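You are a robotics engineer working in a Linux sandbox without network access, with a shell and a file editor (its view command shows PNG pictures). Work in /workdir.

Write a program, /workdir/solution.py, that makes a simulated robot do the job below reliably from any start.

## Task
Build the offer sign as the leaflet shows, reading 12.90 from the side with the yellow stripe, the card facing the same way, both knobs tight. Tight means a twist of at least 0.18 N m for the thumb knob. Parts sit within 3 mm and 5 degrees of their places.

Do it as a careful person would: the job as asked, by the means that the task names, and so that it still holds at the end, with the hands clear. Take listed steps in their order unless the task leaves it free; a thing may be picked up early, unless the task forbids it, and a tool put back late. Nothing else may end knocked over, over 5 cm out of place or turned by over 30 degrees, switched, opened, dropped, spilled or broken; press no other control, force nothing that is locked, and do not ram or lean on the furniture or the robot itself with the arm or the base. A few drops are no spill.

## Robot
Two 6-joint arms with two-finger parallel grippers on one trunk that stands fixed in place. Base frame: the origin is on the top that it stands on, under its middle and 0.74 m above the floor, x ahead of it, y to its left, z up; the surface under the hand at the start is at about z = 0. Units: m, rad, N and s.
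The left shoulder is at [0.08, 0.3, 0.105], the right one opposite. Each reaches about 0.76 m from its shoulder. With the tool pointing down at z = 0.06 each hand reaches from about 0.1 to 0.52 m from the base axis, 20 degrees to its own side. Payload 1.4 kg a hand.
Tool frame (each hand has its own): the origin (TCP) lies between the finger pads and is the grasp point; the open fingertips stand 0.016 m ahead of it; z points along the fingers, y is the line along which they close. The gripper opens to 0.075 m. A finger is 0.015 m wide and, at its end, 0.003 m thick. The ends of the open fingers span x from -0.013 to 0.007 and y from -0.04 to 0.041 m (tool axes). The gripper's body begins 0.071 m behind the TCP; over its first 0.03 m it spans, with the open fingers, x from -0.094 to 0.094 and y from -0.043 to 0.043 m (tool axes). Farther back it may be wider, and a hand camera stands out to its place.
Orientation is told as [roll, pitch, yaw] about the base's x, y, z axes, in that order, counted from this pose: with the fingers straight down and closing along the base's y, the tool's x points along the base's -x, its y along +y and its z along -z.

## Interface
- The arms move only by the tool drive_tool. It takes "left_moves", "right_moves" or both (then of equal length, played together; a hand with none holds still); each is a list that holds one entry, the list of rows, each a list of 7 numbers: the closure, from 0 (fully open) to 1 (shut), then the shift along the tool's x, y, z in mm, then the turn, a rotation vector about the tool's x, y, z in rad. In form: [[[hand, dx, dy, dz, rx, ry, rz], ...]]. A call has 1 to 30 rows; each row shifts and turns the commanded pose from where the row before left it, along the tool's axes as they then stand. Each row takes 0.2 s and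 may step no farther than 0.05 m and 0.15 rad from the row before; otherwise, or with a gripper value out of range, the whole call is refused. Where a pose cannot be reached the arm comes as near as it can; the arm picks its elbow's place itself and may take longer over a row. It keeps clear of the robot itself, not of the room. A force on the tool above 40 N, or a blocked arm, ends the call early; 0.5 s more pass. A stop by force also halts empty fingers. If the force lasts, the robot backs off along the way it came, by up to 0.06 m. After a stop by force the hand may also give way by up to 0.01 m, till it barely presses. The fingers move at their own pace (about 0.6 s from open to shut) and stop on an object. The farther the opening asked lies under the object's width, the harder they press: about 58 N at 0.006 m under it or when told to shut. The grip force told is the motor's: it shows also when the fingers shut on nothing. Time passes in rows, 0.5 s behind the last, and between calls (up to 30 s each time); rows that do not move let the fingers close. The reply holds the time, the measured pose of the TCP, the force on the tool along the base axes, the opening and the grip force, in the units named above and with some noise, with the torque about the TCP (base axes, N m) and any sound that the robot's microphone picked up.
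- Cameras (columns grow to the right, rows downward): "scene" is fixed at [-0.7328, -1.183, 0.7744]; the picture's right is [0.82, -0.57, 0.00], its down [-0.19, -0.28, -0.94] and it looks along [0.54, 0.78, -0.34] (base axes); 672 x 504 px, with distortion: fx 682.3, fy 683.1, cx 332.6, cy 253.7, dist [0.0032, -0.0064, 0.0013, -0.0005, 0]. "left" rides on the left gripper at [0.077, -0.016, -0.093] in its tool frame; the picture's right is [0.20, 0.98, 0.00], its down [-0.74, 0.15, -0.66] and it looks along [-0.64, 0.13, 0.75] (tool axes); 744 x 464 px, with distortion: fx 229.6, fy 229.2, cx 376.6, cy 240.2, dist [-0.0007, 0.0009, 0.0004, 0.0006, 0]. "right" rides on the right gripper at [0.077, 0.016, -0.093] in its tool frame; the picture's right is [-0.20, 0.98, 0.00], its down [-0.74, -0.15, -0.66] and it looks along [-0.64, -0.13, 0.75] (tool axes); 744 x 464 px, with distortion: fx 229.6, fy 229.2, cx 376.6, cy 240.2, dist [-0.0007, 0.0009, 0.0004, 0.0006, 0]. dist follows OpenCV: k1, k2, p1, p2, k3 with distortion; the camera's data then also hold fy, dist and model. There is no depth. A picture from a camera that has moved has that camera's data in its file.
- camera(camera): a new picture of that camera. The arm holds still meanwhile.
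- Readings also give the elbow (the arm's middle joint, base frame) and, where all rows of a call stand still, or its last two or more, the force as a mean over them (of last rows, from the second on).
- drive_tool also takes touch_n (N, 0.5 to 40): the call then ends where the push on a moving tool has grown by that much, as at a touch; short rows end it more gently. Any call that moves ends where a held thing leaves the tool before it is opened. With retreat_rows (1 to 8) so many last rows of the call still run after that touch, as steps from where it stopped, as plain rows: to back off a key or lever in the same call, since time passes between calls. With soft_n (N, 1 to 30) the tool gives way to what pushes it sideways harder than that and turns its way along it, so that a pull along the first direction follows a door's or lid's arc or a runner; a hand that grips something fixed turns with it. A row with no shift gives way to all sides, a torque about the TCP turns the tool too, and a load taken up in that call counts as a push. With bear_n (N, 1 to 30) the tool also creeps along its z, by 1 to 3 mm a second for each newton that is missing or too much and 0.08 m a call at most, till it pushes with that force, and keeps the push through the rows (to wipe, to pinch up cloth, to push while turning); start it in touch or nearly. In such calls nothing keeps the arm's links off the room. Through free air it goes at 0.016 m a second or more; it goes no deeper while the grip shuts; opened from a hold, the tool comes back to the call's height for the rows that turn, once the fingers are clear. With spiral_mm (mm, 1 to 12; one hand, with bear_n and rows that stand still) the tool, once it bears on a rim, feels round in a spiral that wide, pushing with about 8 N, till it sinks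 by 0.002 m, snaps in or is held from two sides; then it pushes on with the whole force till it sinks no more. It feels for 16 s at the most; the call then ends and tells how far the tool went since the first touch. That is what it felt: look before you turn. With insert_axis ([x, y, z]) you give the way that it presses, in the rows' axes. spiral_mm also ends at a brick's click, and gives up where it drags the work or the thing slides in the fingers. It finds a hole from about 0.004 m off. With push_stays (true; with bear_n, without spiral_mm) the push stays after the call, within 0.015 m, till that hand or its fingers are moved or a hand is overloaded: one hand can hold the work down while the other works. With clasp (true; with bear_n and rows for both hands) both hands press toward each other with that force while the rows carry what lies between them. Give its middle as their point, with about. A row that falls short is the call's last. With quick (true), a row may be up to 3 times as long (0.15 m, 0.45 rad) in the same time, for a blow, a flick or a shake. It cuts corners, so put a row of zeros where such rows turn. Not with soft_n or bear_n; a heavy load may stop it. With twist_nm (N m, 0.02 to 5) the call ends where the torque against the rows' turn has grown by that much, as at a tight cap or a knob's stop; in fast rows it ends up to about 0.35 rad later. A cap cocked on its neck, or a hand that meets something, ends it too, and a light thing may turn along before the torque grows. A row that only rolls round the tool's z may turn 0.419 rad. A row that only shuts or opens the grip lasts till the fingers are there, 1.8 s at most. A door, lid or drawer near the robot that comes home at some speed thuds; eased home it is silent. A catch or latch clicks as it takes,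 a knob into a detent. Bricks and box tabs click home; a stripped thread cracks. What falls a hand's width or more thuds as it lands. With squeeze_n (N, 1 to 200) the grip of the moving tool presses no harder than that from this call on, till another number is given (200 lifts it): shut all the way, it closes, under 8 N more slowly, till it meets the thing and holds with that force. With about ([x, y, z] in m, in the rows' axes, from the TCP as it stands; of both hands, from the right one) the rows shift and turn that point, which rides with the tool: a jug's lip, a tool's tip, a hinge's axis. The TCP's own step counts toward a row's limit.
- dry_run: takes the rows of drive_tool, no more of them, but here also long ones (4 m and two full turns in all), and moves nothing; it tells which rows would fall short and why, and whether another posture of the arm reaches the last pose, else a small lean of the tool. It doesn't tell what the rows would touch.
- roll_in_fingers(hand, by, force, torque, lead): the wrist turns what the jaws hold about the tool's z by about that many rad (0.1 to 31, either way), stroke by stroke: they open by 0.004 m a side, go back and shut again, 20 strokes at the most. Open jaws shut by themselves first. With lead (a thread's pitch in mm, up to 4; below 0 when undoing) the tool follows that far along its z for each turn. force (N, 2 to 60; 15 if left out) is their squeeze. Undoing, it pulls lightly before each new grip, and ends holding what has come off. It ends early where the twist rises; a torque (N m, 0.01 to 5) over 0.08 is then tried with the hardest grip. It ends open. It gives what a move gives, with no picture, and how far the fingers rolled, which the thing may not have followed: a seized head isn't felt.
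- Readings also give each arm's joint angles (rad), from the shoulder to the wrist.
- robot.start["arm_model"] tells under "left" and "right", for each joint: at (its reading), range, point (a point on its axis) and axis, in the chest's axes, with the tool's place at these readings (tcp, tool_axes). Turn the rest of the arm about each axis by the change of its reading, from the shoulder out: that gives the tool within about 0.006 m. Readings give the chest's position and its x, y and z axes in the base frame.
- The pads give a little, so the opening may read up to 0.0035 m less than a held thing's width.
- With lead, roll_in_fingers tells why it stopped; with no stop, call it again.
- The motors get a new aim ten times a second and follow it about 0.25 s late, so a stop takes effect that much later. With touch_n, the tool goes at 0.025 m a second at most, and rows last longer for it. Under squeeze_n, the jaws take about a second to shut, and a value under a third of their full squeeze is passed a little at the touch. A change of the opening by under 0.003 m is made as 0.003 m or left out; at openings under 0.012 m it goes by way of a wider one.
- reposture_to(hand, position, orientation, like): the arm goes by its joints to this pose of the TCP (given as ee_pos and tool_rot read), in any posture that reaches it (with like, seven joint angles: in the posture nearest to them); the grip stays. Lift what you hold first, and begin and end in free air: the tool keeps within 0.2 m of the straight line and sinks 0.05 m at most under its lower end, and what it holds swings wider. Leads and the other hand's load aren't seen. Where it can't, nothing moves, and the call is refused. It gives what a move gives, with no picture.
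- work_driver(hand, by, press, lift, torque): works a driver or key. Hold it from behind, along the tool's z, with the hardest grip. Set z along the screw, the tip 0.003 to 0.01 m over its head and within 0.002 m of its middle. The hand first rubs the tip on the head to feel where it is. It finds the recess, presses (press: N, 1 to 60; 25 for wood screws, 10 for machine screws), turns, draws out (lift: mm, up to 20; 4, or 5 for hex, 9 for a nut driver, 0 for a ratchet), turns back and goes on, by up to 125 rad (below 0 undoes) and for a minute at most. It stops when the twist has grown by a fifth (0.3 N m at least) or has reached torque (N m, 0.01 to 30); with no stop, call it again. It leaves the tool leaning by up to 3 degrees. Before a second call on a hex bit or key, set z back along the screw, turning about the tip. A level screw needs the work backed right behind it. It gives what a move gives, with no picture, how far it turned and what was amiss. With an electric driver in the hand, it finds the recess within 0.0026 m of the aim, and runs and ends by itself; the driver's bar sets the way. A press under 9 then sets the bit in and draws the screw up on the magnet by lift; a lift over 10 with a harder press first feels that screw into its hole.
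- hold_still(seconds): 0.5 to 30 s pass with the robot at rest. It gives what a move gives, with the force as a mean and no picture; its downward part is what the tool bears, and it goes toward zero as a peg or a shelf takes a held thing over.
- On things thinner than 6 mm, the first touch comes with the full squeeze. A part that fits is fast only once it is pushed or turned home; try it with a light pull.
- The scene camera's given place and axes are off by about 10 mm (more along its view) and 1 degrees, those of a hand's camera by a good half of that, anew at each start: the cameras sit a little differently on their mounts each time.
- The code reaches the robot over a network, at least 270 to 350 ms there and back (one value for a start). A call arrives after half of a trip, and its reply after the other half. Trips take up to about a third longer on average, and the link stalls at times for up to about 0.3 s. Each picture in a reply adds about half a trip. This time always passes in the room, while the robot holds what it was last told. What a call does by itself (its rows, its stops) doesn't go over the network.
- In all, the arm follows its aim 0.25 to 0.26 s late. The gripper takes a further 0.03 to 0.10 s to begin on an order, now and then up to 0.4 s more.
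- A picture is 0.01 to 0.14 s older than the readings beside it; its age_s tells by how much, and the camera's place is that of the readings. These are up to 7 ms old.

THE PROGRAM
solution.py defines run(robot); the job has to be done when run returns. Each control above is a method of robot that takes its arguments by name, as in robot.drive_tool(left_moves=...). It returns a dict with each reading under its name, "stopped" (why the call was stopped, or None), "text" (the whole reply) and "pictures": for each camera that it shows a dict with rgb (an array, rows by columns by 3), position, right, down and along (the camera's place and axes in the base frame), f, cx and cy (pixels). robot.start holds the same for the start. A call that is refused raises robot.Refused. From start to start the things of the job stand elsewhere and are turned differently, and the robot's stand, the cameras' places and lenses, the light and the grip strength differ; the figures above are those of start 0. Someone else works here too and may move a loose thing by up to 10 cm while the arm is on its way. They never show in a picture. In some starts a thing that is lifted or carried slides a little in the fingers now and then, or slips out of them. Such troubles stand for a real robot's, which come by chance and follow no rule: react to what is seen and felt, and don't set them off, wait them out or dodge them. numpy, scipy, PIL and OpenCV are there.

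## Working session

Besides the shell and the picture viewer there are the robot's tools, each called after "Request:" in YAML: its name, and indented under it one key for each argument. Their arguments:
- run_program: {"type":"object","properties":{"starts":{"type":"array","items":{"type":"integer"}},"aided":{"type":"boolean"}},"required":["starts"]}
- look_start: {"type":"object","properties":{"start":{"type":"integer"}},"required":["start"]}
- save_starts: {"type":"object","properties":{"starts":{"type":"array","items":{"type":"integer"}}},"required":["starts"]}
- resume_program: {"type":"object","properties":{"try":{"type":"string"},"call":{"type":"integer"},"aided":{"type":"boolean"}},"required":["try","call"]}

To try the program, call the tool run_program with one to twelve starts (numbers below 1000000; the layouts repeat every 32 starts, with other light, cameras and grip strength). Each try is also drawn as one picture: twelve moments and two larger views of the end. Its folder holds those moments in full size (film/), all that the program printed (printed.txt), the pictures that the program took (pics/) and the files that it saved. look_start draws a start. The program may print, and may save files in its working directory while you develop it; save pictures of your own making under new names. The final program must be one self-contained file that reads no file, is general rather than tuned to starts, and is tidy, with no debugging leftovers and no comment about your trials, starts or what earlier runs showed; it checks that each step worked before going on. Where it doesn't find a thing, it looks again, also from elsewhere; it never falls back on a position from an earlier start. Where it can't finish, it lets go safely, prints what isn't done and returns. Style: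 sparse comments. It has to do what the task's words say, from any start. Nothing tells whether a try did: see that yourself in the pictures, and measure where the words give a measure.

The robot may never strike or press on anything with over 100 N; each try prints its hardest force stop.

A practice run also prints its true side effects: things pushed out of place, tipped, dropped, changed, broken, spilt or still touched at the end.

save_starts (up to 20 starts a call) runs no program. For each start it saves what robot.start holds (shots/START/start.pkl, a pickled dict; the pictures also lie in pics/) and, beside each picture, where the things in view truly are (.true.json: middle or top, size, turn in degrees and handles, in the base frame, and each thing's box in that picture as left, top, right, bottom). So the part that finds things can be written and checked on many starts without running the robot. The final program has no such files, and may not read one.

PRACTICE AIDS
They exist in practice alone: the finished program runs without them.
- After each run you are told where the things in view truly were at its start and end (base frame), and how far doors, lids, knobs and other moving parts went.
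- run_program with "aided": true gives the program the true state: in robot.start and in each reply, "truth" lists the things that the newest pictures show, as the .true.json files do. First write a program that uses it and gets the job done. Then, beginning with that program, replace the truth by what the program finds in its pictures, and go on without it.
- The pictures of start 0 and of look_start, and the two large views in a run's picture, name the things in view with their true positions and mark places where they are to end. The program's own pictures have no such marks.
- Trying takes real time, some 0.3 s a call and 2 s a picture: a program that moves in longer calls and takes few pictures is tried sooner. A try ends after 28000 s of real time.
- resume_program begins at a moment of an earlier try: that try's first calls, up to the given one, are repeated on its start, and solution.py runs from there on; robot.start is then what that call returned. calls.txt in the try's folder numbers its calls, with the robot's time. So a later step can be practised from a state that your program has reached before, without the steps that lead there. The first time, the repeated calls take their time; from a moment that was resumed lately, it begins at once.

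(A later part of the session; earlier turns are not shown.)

```bash
cd /workdir && cat src/g_sight.py src/h_plan.py src/i_drive.py
```

```text
# ---------------------------------------------------------------- finding things

class Sight(Belief):
    """Finds things in pictures and feeds what it measures to the filter."""

    def boxes(self, skip=()):
        return FIXTURES + [box for thing in self.known() if thing not in skip for box in thing.boxes()]

    def open_view(self, picture, skip=()):
        """1 where neither the robot nor a known thing is in the picture."""
        view, back = picture.free.copy(), inv(picture.pose())
        for T, half in self.boxes(skip):
            corners = apply(back @ T, grid([-1, 1], [-1, 1], [-1, 1]) * (half + 0.001))
            if corners[:, 2].min() > 0.02:
                cv2.fillConvexPoly(view, cv2.convexHull(picture.pixels(corners).round().astype(np.int32)), 0)
        for centre, radius in zip(apply(back, picture.balls[:, :3]), picture.balls[:, 3]):
            if centre[2] > 0.06:
                size = radius * picture.focal[0] * norm(centre) / centre[2] ** 2
                cv2.circle(view, picture.pixels(centre).round().astype(int).tolist(), int(size) + 1, 0, -1)
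        return view

    def track(self, picture, thing, start=None, need=0.55):
        """Measure a thing where it is expected. Gives the share of its edges found, None if it is hidden."""
        J, prior = self.seen_from(picture, thing), thing.pose()
        cov = J @ self.cov @ J.T
        T, boxes = prior if start is None else start, self.boxes([thing])
        outline = Outline(picture, thing.shape, T, boxes)
        if len(outline.points) < 10 or outline.shown < 0.2:
            return None
        moves = outline.project(T)[2]
        near = cov
        if norm(moves @ root(cov)).max() > 5 and thing.shape.colour != METAL:
            view, precision = self.open_view(picture, [thing]), np.linalg.inv(cov + 1e-12 * np.eye(6))

            def score(poses):
                fits, shown = colour_match(picture, thing.shape, poses, view)
                steps = between(prior, poses)
                return fits * ramp(shown, 0, 0.4) - 0.004 * (steps @ precision * steps).sum(1)

            scatter = RNG.normal(size=(600, 6)) * RNG.uniform(0, 1.3, (600, 1)) @ root(cov).T
            T = climb(score, nudged(T, scatter), root(cov), (0.4, 0.25, 0.15, 0.1, 0.06))[0]
            near = np.linalg.inv(precision + moves.T @ moves / len(moves) / 2.0 ** 2)
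            outline = Outline(picture, thing.shape, T, boxes)
            if len(outline.points) < 10:
                return None
        T, information, pull, support = outline.refine(outline.search(T, near), prior, cov)
        surprise = pull @ np.linalg.pinv(information + information @ cov @ information, 1e-9) @ pull
        if surprise > 40:
            return 0.0
        if support >= need:
            self.correct(J, information, pull)
        return support

    def take_in(self, picture, things=None):
        self.wander(picture.arm, picture.q)
        return {thing: self.track(picture, thing) for thing in things or self.known()}

    def learn_lens(self, picture):
        """Find where the camera sits from a picture of the open fingers against a blurred room."""
        fingers = self.add("fingers", open_fingers(picture.arm.side))
        self.put(fingers, np.eye(4), np.zeros(6), picture.arm)
        picture.free = np.ones_like(picture.free)
        for _ in range(12):
            found = self.track(picture, fingers, need=0.8)
            if found and found >= 0.8:
                break
        self.things.remove(fingers)
        return found

    def from_above(self, shape, pictures, views, height, centre, radius, cell):
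        """The shape's colour on a level plane, as all pictures show it together."""
        steps = np.arange(-radius, radius, cell)
        points = np.stack(np.broadcast_arrays(centre[0] + steps[:, None], centre[1] + steps, height), -1)
        total, weights = np.zeros((2, len(steps), len(steps)), np.float32)
        for picture, view in zip(pictures, views):
            seen = apply(inv(picture.pose()), points)
            u = picture.pixels(seen)
            weight = picture.lookup(view, u) / norm(seen) ** 3
            total += weight * picture.lookup(picture.colours[shape.colour], u)
            weights += weight
        return points, total / (weights + 0.5), (weights > 0).astype(np.float32)

    def polish(self, shape, poses, pictures, views):
        """The pose near the given ones that the pictures' colours bear out best, and its score."""
        merit = [colour_match(picture, shape, poses, view)[1].mean()
                 / norm(pos(picture.pose()) - pos(poses).mean(0)) for picture, view in zip(pictures, views)]
        chosen = np.argsort(merit)[::-1][:5]

        def score(poses):
            fits, shown = np.moveaxis([colour_match(pictures[k], shape, poses, views[k]) for k in chosen], 1, 0)
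            return (fits * shown).sum(0) / (shown.sum(0) + 0.15)

        step = np.diag([0.005, 0.005, 0, 0, 0, min(0.008 / shape.size.max(), 0.2)])
        return climb(score, poses, step, (1.5, 1, 0.5, 0.3), keep=6)

    def hunt(self, shape, pictures, allowed, centre, radius, turns=UPRIGHT, tries=6):
        """Poses on the table at which the pictures show a shape, with their scores."""
        views, cell, seeds = [self.open_view(picture) for picture in pictures], 0.004, []
        for rest in shape.resting(turns):
            size = abs(axes(rest)) @ shape.size
            points, plan, covered = self.from_above(shape, pictures, views, 0.7 * size[2], centre, radius, cell)
            yaws = np.arange(0, np.pi, 0.09 if size.max() > 0.1 else 0.4)
            responses = np.array([footprint_response(plan, covered, size, yaw, cell) for yaw in yaws])
            best = responses.max(0) * allowed(points)
            peaks = np.argwhere((best > 0.1) & (best == cv2.dilate(best, np.ones((9, 9), np.uint8))))
            seeds += [(best[i, j], frame(points[i, j] * [1, 1, 0], rot(2, yaws[responses[:, i, j].argmax()])) @ rest)
                      for i, j in peaks]
        spins = rot(2, np.arange(0, 2 * np.pi, np.pi if shape.size.max() > 0.1 else np.pi / 8))
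        return [self.polish(shape, frame(pos(seed), spins @ axes(seed)), pictures, views)
                for _, seed in sorted(seeds, key=lambda seed: -seed[0])[:tries]]

    def nearest_views(self, T, pictures, count):
        """The pictures that show a place from nearest."""
        def merit(picture):
            return in_sight(picture, apply(T, 0.01 * np.eye(3)), FIXTURES).mean() / norm(pos(picture.pose()) - pos(T))
        return sorted(pictures, key=merit, reverse=True)[:count]

    def support(self, thing, T, pictures):
        """The share of a thing's edges that the pictures would show if it stood at T."""
        self.put(thing, T)
        shares = [self.track(picture, thing, need=np.inf) for picture in self.nearest_views(T, pictures, 4)]
        thing.T = None
        return np.mean([share for share in shares if share is not None] or 0)

    def settle_on(self, thing, T, pictures, spread=ON_TABLE):
        self.put(thing, T, spread)
        for picture in self.nearest_views(T, pictures, 6):
            self.take_in(picture, [thing])

    def find_base(self, picture):
        """The base by its yellow stripe, in one picture of a camera whose place is only roughly known."""
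        count, labels = cv2.connectedComponents(((picture.colours[YELLOW] > 0.5) * picture.free).astype(np.uint8))
        best = None, 0
        for label in range(1, count):
            spots = picture.on_plane(np.argwhere(labels == label)[:, ::-1], 0.012)[:, :2]
            if len(spots) < 80 or not np.isfinite(spots).all() or spots[:, 0].mean() > 0.47:
                continue
            middle = spots.mean(0)
            spread, directions = np.linalg.eigh(np.cov(spots.T))
            width, length = np.sqrt(12 * spread)
            if 0.09 < length < 0.15 and 0.01 < width < 0.026:
                yaws = np.arctan2(*directions[::-1, 1]) + np.array([0, np.pi])
                poses = frame(np.r_[middle, 0], rot(2, yaws)) @ frame((0, 0.0343, 0.018))
                hit = climb(lambda T: np.prod(colour_match(picture, BASE, T, picture.free), 0), poses,
                            np.diag([0.005, 0.005, 0.008, 0.03, 0.03, 0.04]), (1, 1, 0.6, 0.35, 0.2))
                if hit[1] > best[1] and abs(wrap(yaw_of(hit[0]) + QUARTER)) < 1.4:
                    best = hit
        return best


def footprint_response(plan, covered, size, yaw, cell):
    """How much a rectangle at each place of a plan stands out from the strip around it."""
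    half = int(norm(size[:2]) / 2 / cell) + 5
    steps = np.arange(-half, half + 1) * cell
    local = abs(np.stack(np.broadcast_arrays(steps[:, None], steps), -1) @ rot(2, yaw)[:2, :2])
    outside = (local - size[:2] / 2).max(-1)
    means = []
    for region in (outside < 0, (outside > 0.004) & (outside < 0.014)):
        kernel = (region / region.sum()).astype(np.float32)
        share = cv2.filter2D(covered, -1, kernel)
        means.append(cv2.filter2D(plan, -1, kernel) / np.maximum(share, 0.05))
    return (means[0] - means[1]) * ramp(share, 0.2, 0.6)
# ---------------------------------------------------------------- keeping clear

# The walls and the neighbouring kit, and what is assumed until the table has been looked over,
# all in the frame of the sign's base.
SURROUNDINGS = [block((-2, 2), (0.48, 1.5), (-0.1, 1)), block((-2, -0.87), (-1, 1), (-0.1, 1)),
                block((0.585, 1.6), (-0.08, 0.5), (-0.1, 0.08)), block((0.75, 1.6), (0.2, 0.5), (-0.1, 0.27))]
UNSEEN = [block((-0.8, 0.8), (-0.12, 0.5), (-0.1, 0.165)), block((-0.3, 0.8), (0.26, 0.5), (-0.1, 0.26))]
LEVERS = np.array([0.4, 0.4, 0.35, 0.22, 0.2, 0.13])
ROOMY = 0.035
PARK = np.array([1.0, -0.45, 1.4, 1.3, 0, 0])


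def mirrored(arm, q):
    """A posture of the left arm, as this arm takes it."""
    return q * [arm.side, 1, 1, 1, arm.side, arm.side]


def gaps_to_boxes(centres, radii, boxes):
    """How far each ball stays from all boxes, up to ROOMY."""
    points, radii = centres.reshape(-1, 3), np.broadcast_to(radii, centres.shape[:-1]).ravel()
    order, gaps = np.argsort(points[:, 2] - radii), np.full(len(points), ROOMY)
    points, radii = points[order], radii[order]
    lowest, reach = points[:, 2] - radii - ROOMY, radii.max() + ROOMY
    low, high = points.min(0) - reach, points.max(0) + reach
    for T, half in boxes:
        extent = abs(axes(T)) @ half
        if (pos(T) + extent > low).all() and (pos(T) - extent < high).all():
            n = np.searchsorted(lowest, T[2, 3] + extent[2])
            outside = abs((points[:n] - pos(T)) @ axes(T)) - half
            depth = np.minimum(np.maximum(np.maximum(outside[:, 0], outside[:, 1]), outside[:, 2]), 0)
            gaps[:n] = np.minimum(gaps[:n], norm(np.maximum(outside, 0)) + depth - radii[:n])
    return gaps[np.argsort(order)].reshape(centres.shape[:-1])


def gaps_to_balls(centres, radii, others, other_radii):
    square = ((centres ** 2).sum(-1)[..., None] + (others ** 2).sum(-1)[..., None, :]
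              - 2 * centres @ others.swapaxes(-1, -2))
    return (np.sqrt(np.maximum(square, 0)) - other_radii).min(-1) - radii


def posture_pool(arm, count):
    q = RNG.uniform([-2, -0.9, 0.5, -1.2, -1.3, -1.95], [2, 1.6, 2.7, 1.47, 1.3, 1.95], (10 * count, 6))
    tool = shifted(chain(q)[2], arm.home)
    useful = (tool[:, 2, 3] > 0.06) & (tool[:, 2, 3] < 0.42) & (tool[:, 2, 2] < -0.2) & (tool[:, 0, 3] > 0)
    return q[useful][:count]


class Planner(Sight):
    """Works out postures and paths that keep the arms clear of everything known."""

    def __init__(self):
        super().__init__()
        self.base = self.add("base", BASE)
        self.unseen = UNSEEN
        self.pools = {arm: posture_pool(arm, 25000) for arm in self.arms}
        self.windows = {}

    def other(self, arm):
        return self.arms[arm is self.arms[0]]

    def obstacles(self, skip=()):
        if self.base.T is None:
            return FIXTURES
        return self.boxes(skip) + [(self.base.T @ T, half) for T, half in SURROUNDINGS + self.unseen]

    def clearance(self, arm, q, gap, boxes, load=None, working=False, alone=False):
        """The narrowest gap for each posture; load is a carried thing's points in the tool's frame.

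        At work the fingers' gaps count for more than they are. Alone, the other arm is taken to be parked.
        """
        if not len(q):
            return np.zeros(0)
        centres, radii = arm.balls(q, gap)
        fingers = 2 * len(FINGER)
        radii = radii + np.r_[np.zeros(fingers + len(PALM)), np.full(LIMB_BALLS, 0.006)]
        upper, upper_radii = centres[:, -LIMB_BALLS:][:, :4], radii[-LIMB_BALLS:][:4]
        hand = np.arange(len(radii) - LIMB_BALLS)
        if load is not None:
            centres = np.concatenate([apply(arm.tool(q), load), centres], 1)
            radii, hand = np.r_[np.zeros(len(load)), radii], np.arange(len(hand) + len(load))
        rest = np.r_[hand, len(hand) + np.arange(2, LIMB_BALLS)]
        around, below = gaps_to_boxes(centres[:, rest], radii[rest], boxes), centres[:, rest, 2] - radii[rest]
        if working:
            around[:, :fingers] *= 2.2
            below[:, :fingers] *= 6
        gaps = np.minimum(np.minimum(around, below).min(1),
                          gaps_to_balls(centres[:, hand[::3]], radii[hand[::3]], upper, upper_radii).min(1))
        other = self.other(arm)
        balls, sizes = other.balls(mirrored(other, PARK) if alone else other.q, other.gap)
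        near = ((centres > balls.min(0) - 0.14) & (centres < balls.max(0) + 0.14)).all(-1).any(1)
        if near.any():
            kept = np.r_[0:fingers:4, fingers:len(sizes)]
            balls, sizes = balls[kept], sizes[kept]
            if other.held and not alone:
                carried = apply(other.tool(), self.load_of(other))[::2]
                balls, sizes = np.vstack([balls, carried]), np.r_[sizes, np.zeros(len(carried))]
            gaps[near] = np.minimum(gaps[near], gaps_to_balls(centres[near], radii, balls, sizes).min(1) - 0.015)
        return gaps

    def load_of(self, arm):
        return apply(arm.held.T, arm.held.shape.rim) if arm.held else None

    def route(self, arm, goal):
        """Corners of a joint path from the arm's posture to goal, found by growing a tree from either end."""
        boxes, load, ends = self.obstacles([arm.held]), self.load_of(arm), np.array([arm.goal, goal])
        levers = LEVERS + (0 if load is None else norm(load).max() / 2)
        clear = partial(self.clearance, arm, gap=max(arm.gap, FULL_GAP * (1 - arm.closure)), boxes=boxes, load=load)
        if not within_limits(goal, 0):
            raise Trouble(f"out of the {arm.name} arm's reach")
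        room = clear(ends)

        def lengths(a, b):
            return norm((a[:, None] - b) * levers)

        def free_share(a, b):
            counts = (norm((b - a) * levers) / 0.012).astype(int) + 2
            which = np.repeat(np.arange(len(b)), counts)
            t = np.concatenate([np.arange(1, count + 1) / count for count in counts])
            q = b[which] + (1 - t[:, None]) * (a - b)[which]
            blocked = clear(q) < np.minimum((room + 0.15 * lengths(q, ends)).min(1) - 0.002, margin)
            shares = np.ones(len(b))
            np.minimum.at(shares, which[blocked], (t - 1 / counts[which])[blocked])
            return shares

        def straightened(path):
            path, corners = np.array(path), []
            while len(path) > 1:
                path = path[1 + max(np.flatnonzero(free_share(path[0], path[1:]) == 1), default=0):]
                corners.append(path[0])
            return corners

        trees = [[[end]] for end in ends]
        for attempt in range(200):
            margin, side = np.interp(attempt, [8, 70], [0.028, 0.012]), attempt % 2
            nodes, others = (np.array([path[-1] for path in trees[k]]) for k in (side, 1 - side))
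            gaps = lengths(nodes[-30:], others)
            k = gaps.min(1).argsort()[:6]
            pairs = np.c_[k + len(nodes) - len(gaps), gaps.argmin(1)[k]]
            for a, b in pairs[free_share(nodes[pairs[:, 0]], others[pairs[:, 1]]) == 1][:1]:
                return straightened((trees[side][a] + trees[1 - side][b][::-1])[::1 - 2 * side])
            origins = nodes[RNG.integers(len(nodes), size=24)]
            tools, steps = arm.tool(origins[:8]), RNG.uniform(0, 0.08, (2, 8, 1))
            targets = np.vstack([arm.solve(shifted(tools, steps[0] * EZ - steps[1] * tools[:, :3, 2])),
                                 origins[8:] + 0.35 * RNG.normal(size=(16, 6)), RNG.choice(self.pools[arm], 6),
                                 mirrored(arm, PARK)])
            targets = targets[within_limits(targets)]
            gaps = lengths(targets, nodes)
            parents = gaps.argmin(1)
            steps = (targets - nodes[parents]) * np.minimum(0.15 / (gaps.min(1) + 1e-6), 1)[:, None]
            shares = free_share(nodes[parents], nodes[parents] + steps)
            trees[side] += [trees[side][k] + [nodes[k] + share * step]
                            for k, share, step in zip(parents, shares, steps) if share > 0.3]
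        raise Trouble(f"no free way for the {arm.name} arm")

    def viewpoint(self, arm, points, merit, skip=(), taboo=()):
        """The posture from which the arm's camera sees points best, and its worth; taboo are further boxes.

        merit turns what shows (postures by points) and the rays from the points to the camera into a worth.
        """
        pool, picture = self.pools[arm], self.windows[arm]
        cameras = arm.tool(pool) @ arm.lens()
        shown = picture.lookup(picture.window, picture.pixels(apply(inv(cameras), points)))
        rays = pos(cameras)[:, None] - points
        effort = 0.06 * norm((pool - arm.goal) * LEVERS)
        best = np.argsort(effort - merit(shown, rays, pool))[:1500]
        boxes = self.obstacles([arm.held]) + list(taboo)
        best = best[self.clearance(arm, pool[best], FULL_GAP, boxes, self.load_of(arm)) > 0.03]
        if not len(best):
            return arm.goal, -np.inf
        best, boxes, other = best[:80], self.boxes([*skip, arm.held]), self.other(arm)
        own, sizes = arm.balls(pool[best], FULL_GAP)
        for k, centres in zip(best, own):
            balls = np.vstack([np.c_[centres, sizes][-LIMB_BALLS:], np.column_stack(other.balls(other.q, other.gap))])
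            eye = pos(cameras[k])
            shown[k] *= ~(behind(eye, points, boxes, 0.001) | behind_balls(eye, points, balls))
        worth = merit(shown[best], rays[best], pool[best]) - effort[best]
        return pool[best[worth.argmax()]], worth.max()
# ---------------------------------------------------------------- driving

class Driver:
    """Sends joint paths as rows, leading each joint by the lag that its friction causes."""

    def __init__(self, robot, arms):
        self.robot, self.arms = robot, arms
        self.take(robot.start)
        self.tool_from_camera = {arm: inv(camera_told(robot.start["pictures"][arm.name]))
                                 @ pose_told(robot.start, arm.name) for arm in arms}

    def take(self, reply):
        for arm in self.arms:
            arm.read(reply)
        return reply

    def picture(self, arm):
        shot = self.robot.camera(camera=arm.name)["pictures"][arm.name]
        arm.read_pose(camera_told(shot) @ self.tool_from_camera[arm])
        return Picture(arm, self.arms, shot)

    def anchor(self, arm, q):
        """Rows only add to the commanded pose; this sets it outright."""
        T = shifted(chain(q)[2], arm.home)
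        like = np.insert(q * [-arm.side, 1, 1, 1, arm.side, arm.side] + [0, 0, 0, 0, np.pi / 2, 0], 2, 0)
        angles = Rotation.from_matrix(axes(T) @ DOWN).as_euler("xyz")
        try:
            self.take(self.robot.reposture_to(hand=arm.name, position=pos(T).tolist(),
                                              orientation=angles.tolist(), like=like.tolist()))
        except self.robot.Refused:
            q = arm.q
        arm.aim, arm.goal, arm.lean = q.copy(), arm.q.copy(), np.zeros(6)

    def send(self, arm, aims, rest=2, **options):
        rows = []
        for aim in np.clip([*aims] + [aims[-1]] * rest, LOW + 0.004, HIGH - 0.004):
            for count in itertools.count(1):
                poses = chain(np.linspace(arm.aim, aim, count + 1))[2]
                steps = inv(poses[:-1]) @ poses[1:]
                turns = log_rot(axes(steps))
                if norm(pos(steps)).max() < 0.049 and norm(turns).max() < 0.148:
                    break
            rows += np.c_[np.full(count, arm.closure), pos(steps) / MM, turns].round(9).tolist()
            arm.aim = aim
        for part in np.array_split(rows, -(-len(rows) // 30)):
            reply = self.take(self.robot.drive_tool(**{arm.name + "_moves": [part.tolist()]}, **options))
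            if reply["stopped"]:
                self.anchor(arm, arm.q)
                raise Trouble(f"the {arm.name} arm stopped: {reply['stopped']}")

    def follow(self, arm, goals, push=None, rest=2):
        """Take the joints through goals. With push, a lead for their aims, the hand is meant to touch."""
        aims, start = [], arm.q
        busy = abs(np.array(goals) - start).max(0) > 0.0015
        for goal in goals:
            step = goal - arm.goal
            arm.lean = busy * np.where(abs(step) > 1e-4, np.sign(step), arm.lean)
            arm.way = np.clip(arm.way + busy * step / 0.002, -1, 1)
            aims.append(self.neutral(arm, goal) + arm.lean * arm.lag)
            arm.goal = goal
        self.send(arm, np.array(aims) + (0 if push is None else push), rest)
        beyond = (pos(chain(arm.q)[2]) - pos(chain(arm.goal)[2]))[2] < 0
        if push is None or beyond and not np.any(push):
            miss = np.clip(arm.goal - arm.q, -0.012, 0.012) * abs(arm.lean) * (abs(arm.q - start) > 0.002)
            arm.bias = np.clip(arm.bias + 0.4 * miss, -0.02, 0.02)
            arm.lag = np.clip(arm.lag + 0.25 * miss * arm.lean, 0.5 * FRICTION_LAG, 1.8 * FRICTION_LAG)
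        arm.goal = arm.q.copy()

    def travel(self, arm, corners):
        goals, last = [], arm.goal
        for corner in corners:
            poses = chain(np.linspace(last, corner, 9))[2]
            steps = between(poses[:-1], poses[1:])
            count = 3 + int(8 * max(norm(steps[:, :3]).max() / 0.04, norm(steps[:, 3:]).max() / 0.13))
            pace = np.minimum(np.minimum(np.arange(count), np.arange(count)[::-1]) * 0.45 + 0.25, 1)
            goals += list(last + (corner - last) * (pace.cumsum() / pace.sum())[:, None])
            last = corner
        self.follow(arm, goals)

    def rise(self, arm):
        """Straight up from wherever the hand is, pitching it only as far as the wrist needs."""
        T = chain(arm.q)[2]
        pitches = exp_rot(np.arange(0, 1.2, 0.03)[:, None] * -chain(arm.q)[1][1])
        goals = []
        for lift in np.arange(0.02, max(0.245 - T[2, 3], 0.03), 0.02):
            q = joint_angles(frame(pos(T) + lift * EZ, pitches @ axes(T)))
            goals += list(q[within_limits(q)][:1])
        self.anchor(arm, goals[0] if goals else arm.q)
        if goals:
            self.follow(arm, goals)

    def reach(self, arm, poses):
        """Joint goals that take the tool through poses."""
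        way = np.clip(arm.way + (arm.solve(poses[-1], arm.way) - arm.q) / 0.002, -1, 1)
        goals = arm.solve(np.array(poses), way)
        if not within_limits(goals, -0.01).all():
            raise Trouble(f"out of the {arm.name} arm's reach")
        return goals

    def line(self, arm, T, pace=0.004, push=None):
        """Straight to T, at so many metres a row."""
        start = arm.tool()
        step = between(start, T)
        count = int(max(norm(step[:3]), norm(step[3:]) / 8) / pace) + 2
        self.follow(arm, self.reach(arm, nudged(start, step * np.linspace(0, 1, count + 1)[1:, None])), push)

    def lead(self, arm, q, force, point):
        """How far the aims must lead for the hand to push with force at a point of the tool's frame."""
        return arm.jacobian(q).T @ np.r_[force, np.cross(apply(arm.tool(q), point), force)] / STIFFNESS

    def neutral(self, arm, q):
        """The aim that would hold the arm at q if its joints had no friction."""
        return q + arm.bias + (self.lead(arm, q, arm.held.shape.weight * EZ, pos(arm.held.T)) if arm.held else 0)

    def settle(self, arm, T, points, tolerance, tries=6):
        """Jog sticking joints with short pulses till points of the tool lie as they would at T."""
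        extra = np.full(6, 0.005)
        for _ in range(tries):
            if norm(apply(arm.tool(), points) - apply(T, points)).max() < tolerance:
                return True
            goal, start = self.reach(arm, [T])[0], arm.q
            way = np.sign(goal - start) * (abs(goal - start) > [0.001, 0.001, 0.001, 0.0015, 0.0015, 0.002])
            self.send(arm, self.neutral(arm, goal) + np.outer([1, 0], way * (arm.lag + extra)), rest=1)
            share = (arm.q - start) * way / np.maximum(abs(goal - start), 1e-4)
            extra += abs(way) * np.select([share < 0.3, share > 1.6], [0.003, -0.003], 0)
            arm.way = np.clip(arm.way + (arm.q - start) / 0.002, -1, 1)
            arm.goal, arm.lean = arm.q.copy(), np.zeros(6)
        return False

    def grip(self, arm, gap, squeeze=200):
        arm.closure, arm.lean = float(np.clip(1 - gap / FULL_GAP, 0, 1)), np.zeros(6)
        self.send(arm, [self.neutral(arm, arm.q)], rest=4 if gap else 8, squeeze_n=squeeze)
        arm.goal = arm.q.copy()
```

```bash
cd /workdir && cat src/j1_survey.py src/j2_read.py
```

```text
# ---------------------------------------------------------------- looking the table over

# Postures of the left arm, high and close to its shoulder, for use before anything is known.
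FIRST_LOOKS = np.array([[0.35, -0.55, 1.5, 1.43, 0.2, -1.8], [-0.1, -0.5, 1.5, 1.43, 0.5, -1.85],
                        [-0.6, -0.3, 1.25, 1.44, -0.12, 1.6], [0, -0.4, 1.45, 1.43, -0.5, 1.6],
                        [0.45, -0.55, 1.5, 1.43, -0.5, 1.6], [1.2, -0.5, 1.63, 1.3, -0.59, 1.58]])
BENCH = block((-0.62, 0.53), (-0.27, 0.47), (-1, 1))
IN_HOLDER = {CARD: [(0, 0.024, 0.031)], POST: [(-0.03, -0.02, 0.079), (0.03, -0.02, 0.079)]}


class Surveyor(Planner):
    """Moves the cameras about to find the parts and to calibrate the arms on them."""

    def __init__(self, robot):
        super().__init__()
        self.drive, self.pictures = Driver(robot, self.arms), []
        self.holder, self.leaflet = self.add("holder", HOLDER), self.add("leaflet", LEAFLET)
        self.card, self.posts = self.add("card", CARD), [self.add("post", POST) for _ in range(2)]
        self.rails = [self.add("tile rail", TILE_RAIL), self.add("card rail", CARD_RAIL), self.add("top rail", TOP_RAIL)]
        self.tiles = [self.add("tile", TILES["2"]) for _ in TILES]
        self.knobs = [self.add("knob", KNOB) for _ in range(2)]
        self.stowed = [*self.posts, self.card]

    def go(self, arm, q):
        self.drive.travel(arm, self.route(arm, q))

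    def park(self, arm):
        if abs(arm.q - mirrored(arm, PARK)).max() > 0.06:
            self.go(arm, mirrored(arm, PARK))

    def snap(self, arm):
        self.pictures = self.pictures[-35:] + [self.drive.picture(arm)]
        return self.pictures[-1]

    def look(self, arm, things=None):
        return self.take_in(self.snap(arm), things)

    def on_bench(self, points):
        T, half = BENCH
        return (abs(apply(inv(self.base.T @ T), points.reshape(-1, 3))) < half).all(1).reshape(points.shape[:-1])

    def first_looks(self):
        for arm in self.arms:
            self.drive.rise(arm)
            self.park(arm)
        for arm in self.arms:
            for q in mirrored(arm, FIRST_LOOKS):
                self.go(arm, q)
                self.snap(arm)
            blurred = copy.copy(self.pictures[-1])
            blurred.rgb = np.median([picture.rgb for picture in self.pictures[-len(FIRST_LOOKS):]], 0)
            self.learn_lens(blurred)
            self.windows[arm] = self.pictures[-1]
            self.park(arm)

    def place_base(self):
        T, score, picture = max(((*self.find_base(picture), picture) for picture in self.pictures),
                                key=lambda hit: hit[1])
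        if score < 0.6:
            raise Trouble("the base is not to be seen")
        self.put(self.base, frame(pos(T) * [1, 1, 0] + 0.018 * EZ, rot(2, yaw_of(T))), [0.03, 0.03, 0, 0, 0, 0.1])
        self.wander(picture.arm, picture.q)
        self.track(picture, self.base, start=T, need=0.4)

    def calibrate(self, arm):
        """Look at the base from several sides."""
        points = apply(self.base.T, grid([-0.13, -0.06, 0, 0.06, 0.13], [-0.048, 0.048], [0]))
        used, found = [], 0

        def merit(shown, rays, q):
            middle = rays.mean(1)
            fresh = np.prod([ramp(norm(q - other), 0.3, 1.8) for other in used], 0)
            return shown.mean(1) ** 2 * ramp(norm(middle), 0.8, 0.25) * ramp(unit(middle)[:, 2], 0.2, 0.6) * fresh

        while found < 3 and len(used) < 6:
            used.append(self.viewpoint(arm, points, merit, [self.base])[0])
            self.go(arm, used[-1])
            found += (self.look(arm, [self.base])[self.base] or 0) > 0.55
        self.park(arm)

    def cover(self, centre, radius, times):
        """Take pictures till every spot of the bench within radius has shown well, so many times."""
        steps = np.arange(-radius, radius, min(radius / 4, 0.055))
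        points = np.c_[centre[:2] + grid(steps, steps), np.full(len(steps) ** 2, 0.015)]
        points = points[self.on_bench(points) & (norm(points[:, :2] - centre[:2]) < radius)
                        & (np.minimum(*(norm(points - arm.home) for arm in self.arms)) < 0.8)]
        wanted = np.full(len(points), float(times))

        def quality(shown, rays):
            return shown * ramp(norm(rays), 0.7, 0.35) * ramp(unit(rays)[..., 2], 0.25, 0.55)

        def merit(shown, rays, q):
            fresh = np.prod([ramp(norm(q - other), 0.1, 0.8) for other in used], 0)
            return 3 * fresh * np.minimum(quality(shown, rays), wanted).mean(1)

        taken = []
        for arm in sorted(self.arms, key=lambda arm: norm(arm.home - centre)):
            used = []
            while len(used) < 9 and wanted.mean() > 0.03:
                q, worth = self.viewpoint(arm, points, merit)
                if worth < 0.1:
                    break
                used.append(q)
                self.go(arm, q)
                self.look(arm)
                taken.append(self.pictures[-1])
                shown = in_sight(taken[-1], points, self.boxes())
                wanted = np.maximum(wanted - quality(shown, pos(taken[-1].pose()) - points), 0)
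            self.park(arm)
        return taken

    def assign(self, things, shapes, pictures, centre, radius, turns=UPRIGHT):
        """Give the things that are not placed yet the best of the hits for these shapes."""
        missing, hits = [thing for thing in things if thing.T is None], []

        def vacant(shape, T):
            spine = grid(np.linspace(-0.4, 0.4, 9), [0], [0]) * shape.size
            return gaps_to_boxes(apply(T, spine), 0, self.boxes()).min() > 0.003

        for shape in shapes if missing else ():
            missing[0].shape = shape
            for T, score in self.hunt(shape, pictures, self.on_bench, centre, radius, turns, len(missing) + 4):
                if score > 0.45 and vacant(shape, T):
                    hits.append((score * self.support(missing[0], T, pictures), T, shape))
        for score, T, shape in sorted(hits, key=lambda hit: -hit[0]):
            note("hit %s %s" % (things[0].name, np.round(pos(T), 3)), score, None)
            if score > 0.45 and missing and vacant(shape, T):
                missing[0].shape = shape
                self.settle_on(missing.pop(0), T, pictures)

    def place_leaflet(self, pictures):
        spots = grid(np.arange(-0.3, 0.5, 0.03), np.arange(0.2, 0.4, 0.03), [-0.018])
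        poses = self.base.T @ frame(spots) @ LEAFLET.resting(LEAFLET_LEAN)
        T, score = self.polish(LEAFLET, poses, pictures, [self.open_view(picture) for picture in pictures])
        note("leaflet", score, None)
        if score > 0.25:
            self.settle_on(self.leaflet, T, pictures, [0.01, 0.01, 0.002, 0.01, 0.01, 0.05])

    def fill_holder(self, pictures):
        """Place what still stands in the holder; the card tells which way round that is."""
        views = [self.open_view(picture) for picture in pictures]
        ways = [self.holder.T @ frame(R=rot(2, turn)) for turn in (0, np.pi)]
        hits = [self.polish(CARD, way @ frame(IN_HOLDER[CARD][0], rot(2, np.array([0, np.pi]))), pictures, views)
                for way in ways]
        scores = [score * self.support(self.card, T, pictures) for T, score in hits]
        best = np.argmax(scores)
        note("card", scores, None)
        self.holder.T = ways[best]
        turn = 0 if hits[best][0][:3, 0] @ ways[best][:3, 0] > 0 else np.pi
        self.settle_on(self.card, ways[best] @ frame(IN_HOLDER[CARD][0], rot(2, turn)), pictures, STANDING)
        for post, place in zip(self.posts, IN_HOLDER[POST]):
            if post in self.stowed:
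                self.settle_on(post, self.holder.T @ frame(place), pictures, STANDING)

    def find_all(self, pictures):
        centre = pos(self.base.T @ BENCH[0])
        if self.leaflet.T is None:
            self.place_leaflet(pictures)
        self.assign([self.holder], [HOLDER], pictures, centre, 0.65)
        if self.holder.T is not None and self.card.T is None:
            self.fill_holder(pictures)
        for rail in self.rails:
            self.assign([rail], [rail.shape], pictures, centre, 0.65)
        self.assign(self.tiles, [TILES[mark] for mark in ".19"], pictures, centre, 0.65)
        self.assign(self.knobs, [KNOB], pictures, centre, 0.65)

    def survey(self):
        self.first_looks()
        self.place_base()
        self.pictures = []
        for arm in self.arms:
            self.calibrate(arm)
        self.pin(self.base)
        for _ in range(3):
            self.cover(pos(self.base.T @ BENCH[0]), 0.7, 2)
            self.find_all(self.pictures)
            if len(self.known()) == len(self.things):
                break
        self.unseen = []

    def find_again(self, thing):
        """Look for a thing that is no longer where it was, nearby first."""
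        centre = pos(thing.pose())
        for arm in self.arms:
            self.park(arm)
        stowed = self.stowed if thing is self.holder else []
        for lost in [thing, *stowed]:
            lost.T = lost.arm = None
        self.unseen = [block((-0.8, 0.8), (-0.3, 0.5), (-0.1, 0.155 if stowed else 0.035))]
        self.pictures = []
        try:
            for radius in (0.17, 0.17, 0.35, 0.8):
                self.cover(centre, radius, 3 if radius < 0.2 else 2)
                self.assign([thing], [thing.shape], self.pictures, centre, radius, rests_of(thing.shape))
                if thing.T is not None:
                    return self.fill_holder(self.pictures) if stowed else None
        finally:
            self.unseen = []
        raise Failure(f"the {thing.name} is nowhere to be seen")
# ---------------------------------------------------------------- reading the tiles

def oval(x, z, half_width, half_height):
    return rot(2, np.arange(17) * np.pi / 8)[:, :2, 0] * (half_width, half_height) + (x, z)


# The pen strokes of the figures, in mm from the middle of a tile's face.
STROKES = {"1": [[(-6, 8), (0.5, 12), (0.5, -11)], [(-7, -11), (8, -11)]],
           "2": [[(-6.5, 6.5), (-5, 10), (0, 11.5), (4.5, 10), (6.2, 6), (4.5, 2), (-4, -5.5), (-6.8, -11), (7.5, -11)]],
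           "3": [[(-6.5, 7), (-4.5, 10.5), (0, 11.5), (4.5, 10), (6, 6), (4, 2), (-1.5, 0.5), (4, -1), (6.7, -5.5),
                  (5, -10), (0, -11.7), (-5, -10.2), (-7, -6.5)]],
           "9": [oval(-0.3, 4.3, 6.3, 7), [(6.5, 4), (6.5, -3), (4.5, -9.5), (0, -11.7), (-4, -10.5), (-6, -7.5)]],
           "0": [oval(0, 0, 6.5, 11.6)], ".": [oval(0, -11, 1, 1)]}
STROKES["6"] = [-np.array(stroke) for stroke in STROKES["9"]]
MARKS, PRICE = "".join(STROKES), "12.90"


@cache
def figure(mark):
    """The ink on a face, a pixel to the mm."""
    ink = np.zeros((47 * 8, 33 * 8), np.uint8)
    lines = [np.int32((np.array(stroke) * [1, -1] + [16.5, 23.5]) * 8) for stroke in STROKES[mark]]
    cv2.polylines(ink, lines, False, 255, 32)
    return cv2.resize(ink, (33, 47), interpolation=cv2.INTER_AREA).astype(np.float32) / 255


def misfits(picture, T, reach, boxes):
    """How much worse than a blank each mark fits the front of a tile at T, over reach mm to either side."""
    face = apply(T, grid(range(18, -19, -1), [-7], range(-reach, reach + 1))[:, ::-1] * MM)
    ray = apply(inv(T), pos(picture.pose())) + 0.007 * EY
    u = picture.pixels(apply(inv(picture.pose()), face)).reshape(37, -1, 2)
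    steps = np.array([u[18, 1] - u[18, 0], u[19, 0] - u[18, 0]])
    area = abs(np.linalg.det(steps))
    if ray[1] > -0.2 * norm(ray) or area < 0.14 or in_sight(picture, face[::7], boxes).mean() < 0.93:
        return np.zeros(len(MARKS))
    r, g, _ = cv2.split(picture.sample(u))
    ink = (r - g) / np.median(r)
    ink = (ink - ink.mean()).ravel()
    blur = np.exp(-0.5 * (norm(grid(range(-8, 9), range(-8, 9))[:, ::-1] @ steps) / 0.85) ** 2).reshape(17, 17)
    costs = []
    for mark in MARKS:
        model = cv2.filter2D(figure(mark), -1, blur / blur.sum())[:, 13 - reach:20 + reach]
        models = np.lib.stride_tricks.sliding_window_view(model, u.shape[:2]).reshape(-1, ink.size)
        models = models - models.mean(1, keepdims=True)
        depth = np.clip(models @ ink / (norm(models) ** 2 + 1e-6), 0.25, 0.8)
        costs.append(((ink - depth[:, None] * models) ** 2).mean(1).min())
    return 10 * min(area, 0.6) * np.log((np.array(costs) + 2e-4) / ((ink ** 2).mean() + 2e-4))


class Reader(Surveyor):
    """Tells the tiles apart, and their fronts from their backs."""

    def facings(self, tile, upright=True):
        """The poses that look the same as a tile's own but for the print."""
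        turns = rot(2, np.arange(0, 4, 1 if tile.shape is TILES["."] else 2) * QUARTER)
        return tile.T @ frame(R=turns if upright else np.concatenate([turns, turns @ rot(1, np.pi)]))

    def doubts(self, tile, poses):
        reach, boxes = (5 if tile.shape is TILES["."] else 12), self.boxes([tile])
        return np.array([sum(misfits(picture, T, reach, boxes) for picture in self.pictures) for T in poses])

    def look_at_fronts(self, poses, used):
        """Take a picture of as many of these tiles' fronts as can be; False if none can be shown."""
        points, fronts = apply(poses, -0.007 * EY), -poses[:, :3, 1]

        def merit(shown, rays, q):
            area = (unit(rays) * fronts).sum(-1) * (0.23 / np.maximum(norm(rays), 0.15)) ** 2
            fresh = np.prod([ramp(norm(q - other), 0.1, 0.6) for other in used], 0)
            return fresh * (shown * ramp(area, 0.12, 0.6)).sum(1)

        (q, worth), arm = max(((self.viewpoint(arm, points + 0.003 * fronts, merit), arm) for arm in self.arms),
                              key=lambda option: option[0][1])
        if worth > 0.1:
            used.append(q)
            self.park(self.other(arm))
            self.go(arm, q)
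            self.look(arm)
        return worth > 0.1

    def read_tiles(self):
        """Give each tile its mark and turn it the right way round, with closer looks where needed."""
        tiles, used = [tile for tile in self.tiles if tile.T is not None], []
        while True:
            poses = [self.facings(tile) for tile in tiles]
            doubts = [self.doubts(tile, ways) + 4 * ((tile.shape is TILES["."]) != (np.array([*MARKS]) == "."))
                      for tile, ways in zip(tiles, poses)]
            costs = np.array([doubt.min(0) for doubt in doubts])
            pairs, sure, unread = list(zip(*linear_sum_assignment(costs))), {}, []
            for i, k in pairs:
                rival = costs + 1e3 * np.outer(np.arange(len(tiles)) == i, np.arange(len(MARKS)) == k)
                lead = rival[linear_sum_assignment(rival)].sum() - costs[linear_sum_assignment(costs)].sum()
                sure[MARKS[k]] = min(lead, np.diff(np.sort(doubts[i][:, k]))[0])
                if min(sure[MARKS[k]], -costs[i, k]) < 3:
                    unread += list(poses[i][doubts[i].min(1) < 2.5])
            done = all(min(sure[MARKS[k]], -costs[i, k]) >= 3 for i, k in pairs if MARKS[k] in PRICE)
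            note("read " + " ".join("%s:%.1f" % x for x in sure.items()), len(unread), None)
            if done or not unread or len(used) >= 10 or not self.look_at_fronts(np.array(unread), used):
                break
        if min(sure.get(mark, 0) for mark in PRICE) < 1.5:
            raise Failure("the tiles can't all be read")
        for i, k in pairs:
            tiles[i].name, tiles[i].shape = "tile " + MARKS[k], TILES[MARKS[k]]
            self.settle_on(tiles[i], poses[i][doubts[i][:, k].argmin()], self.pictures)

    def read_again(self, tile):
        """Turn a tile that has been moved the right way round; False if its print can't be seen."""
        used, k = [], MARKS.index(tile.name[-1])
        while True:
            poses = self.facings(tile, upright=False)
            doubts = self.doubts(tile, poses)[:, k] - 1.5 * poses[:, 2, 2]
            sure = doubts.min() < -3 and np.diff(np.sort(doubts))[0] > 2
            if sure or len(used) >= 4 or not self.look_at_fronts(poses[doubts <= max(doubts.min(), 2.5)], used):
                tile.T = poses[doubts.argmin()]
                return sure
```

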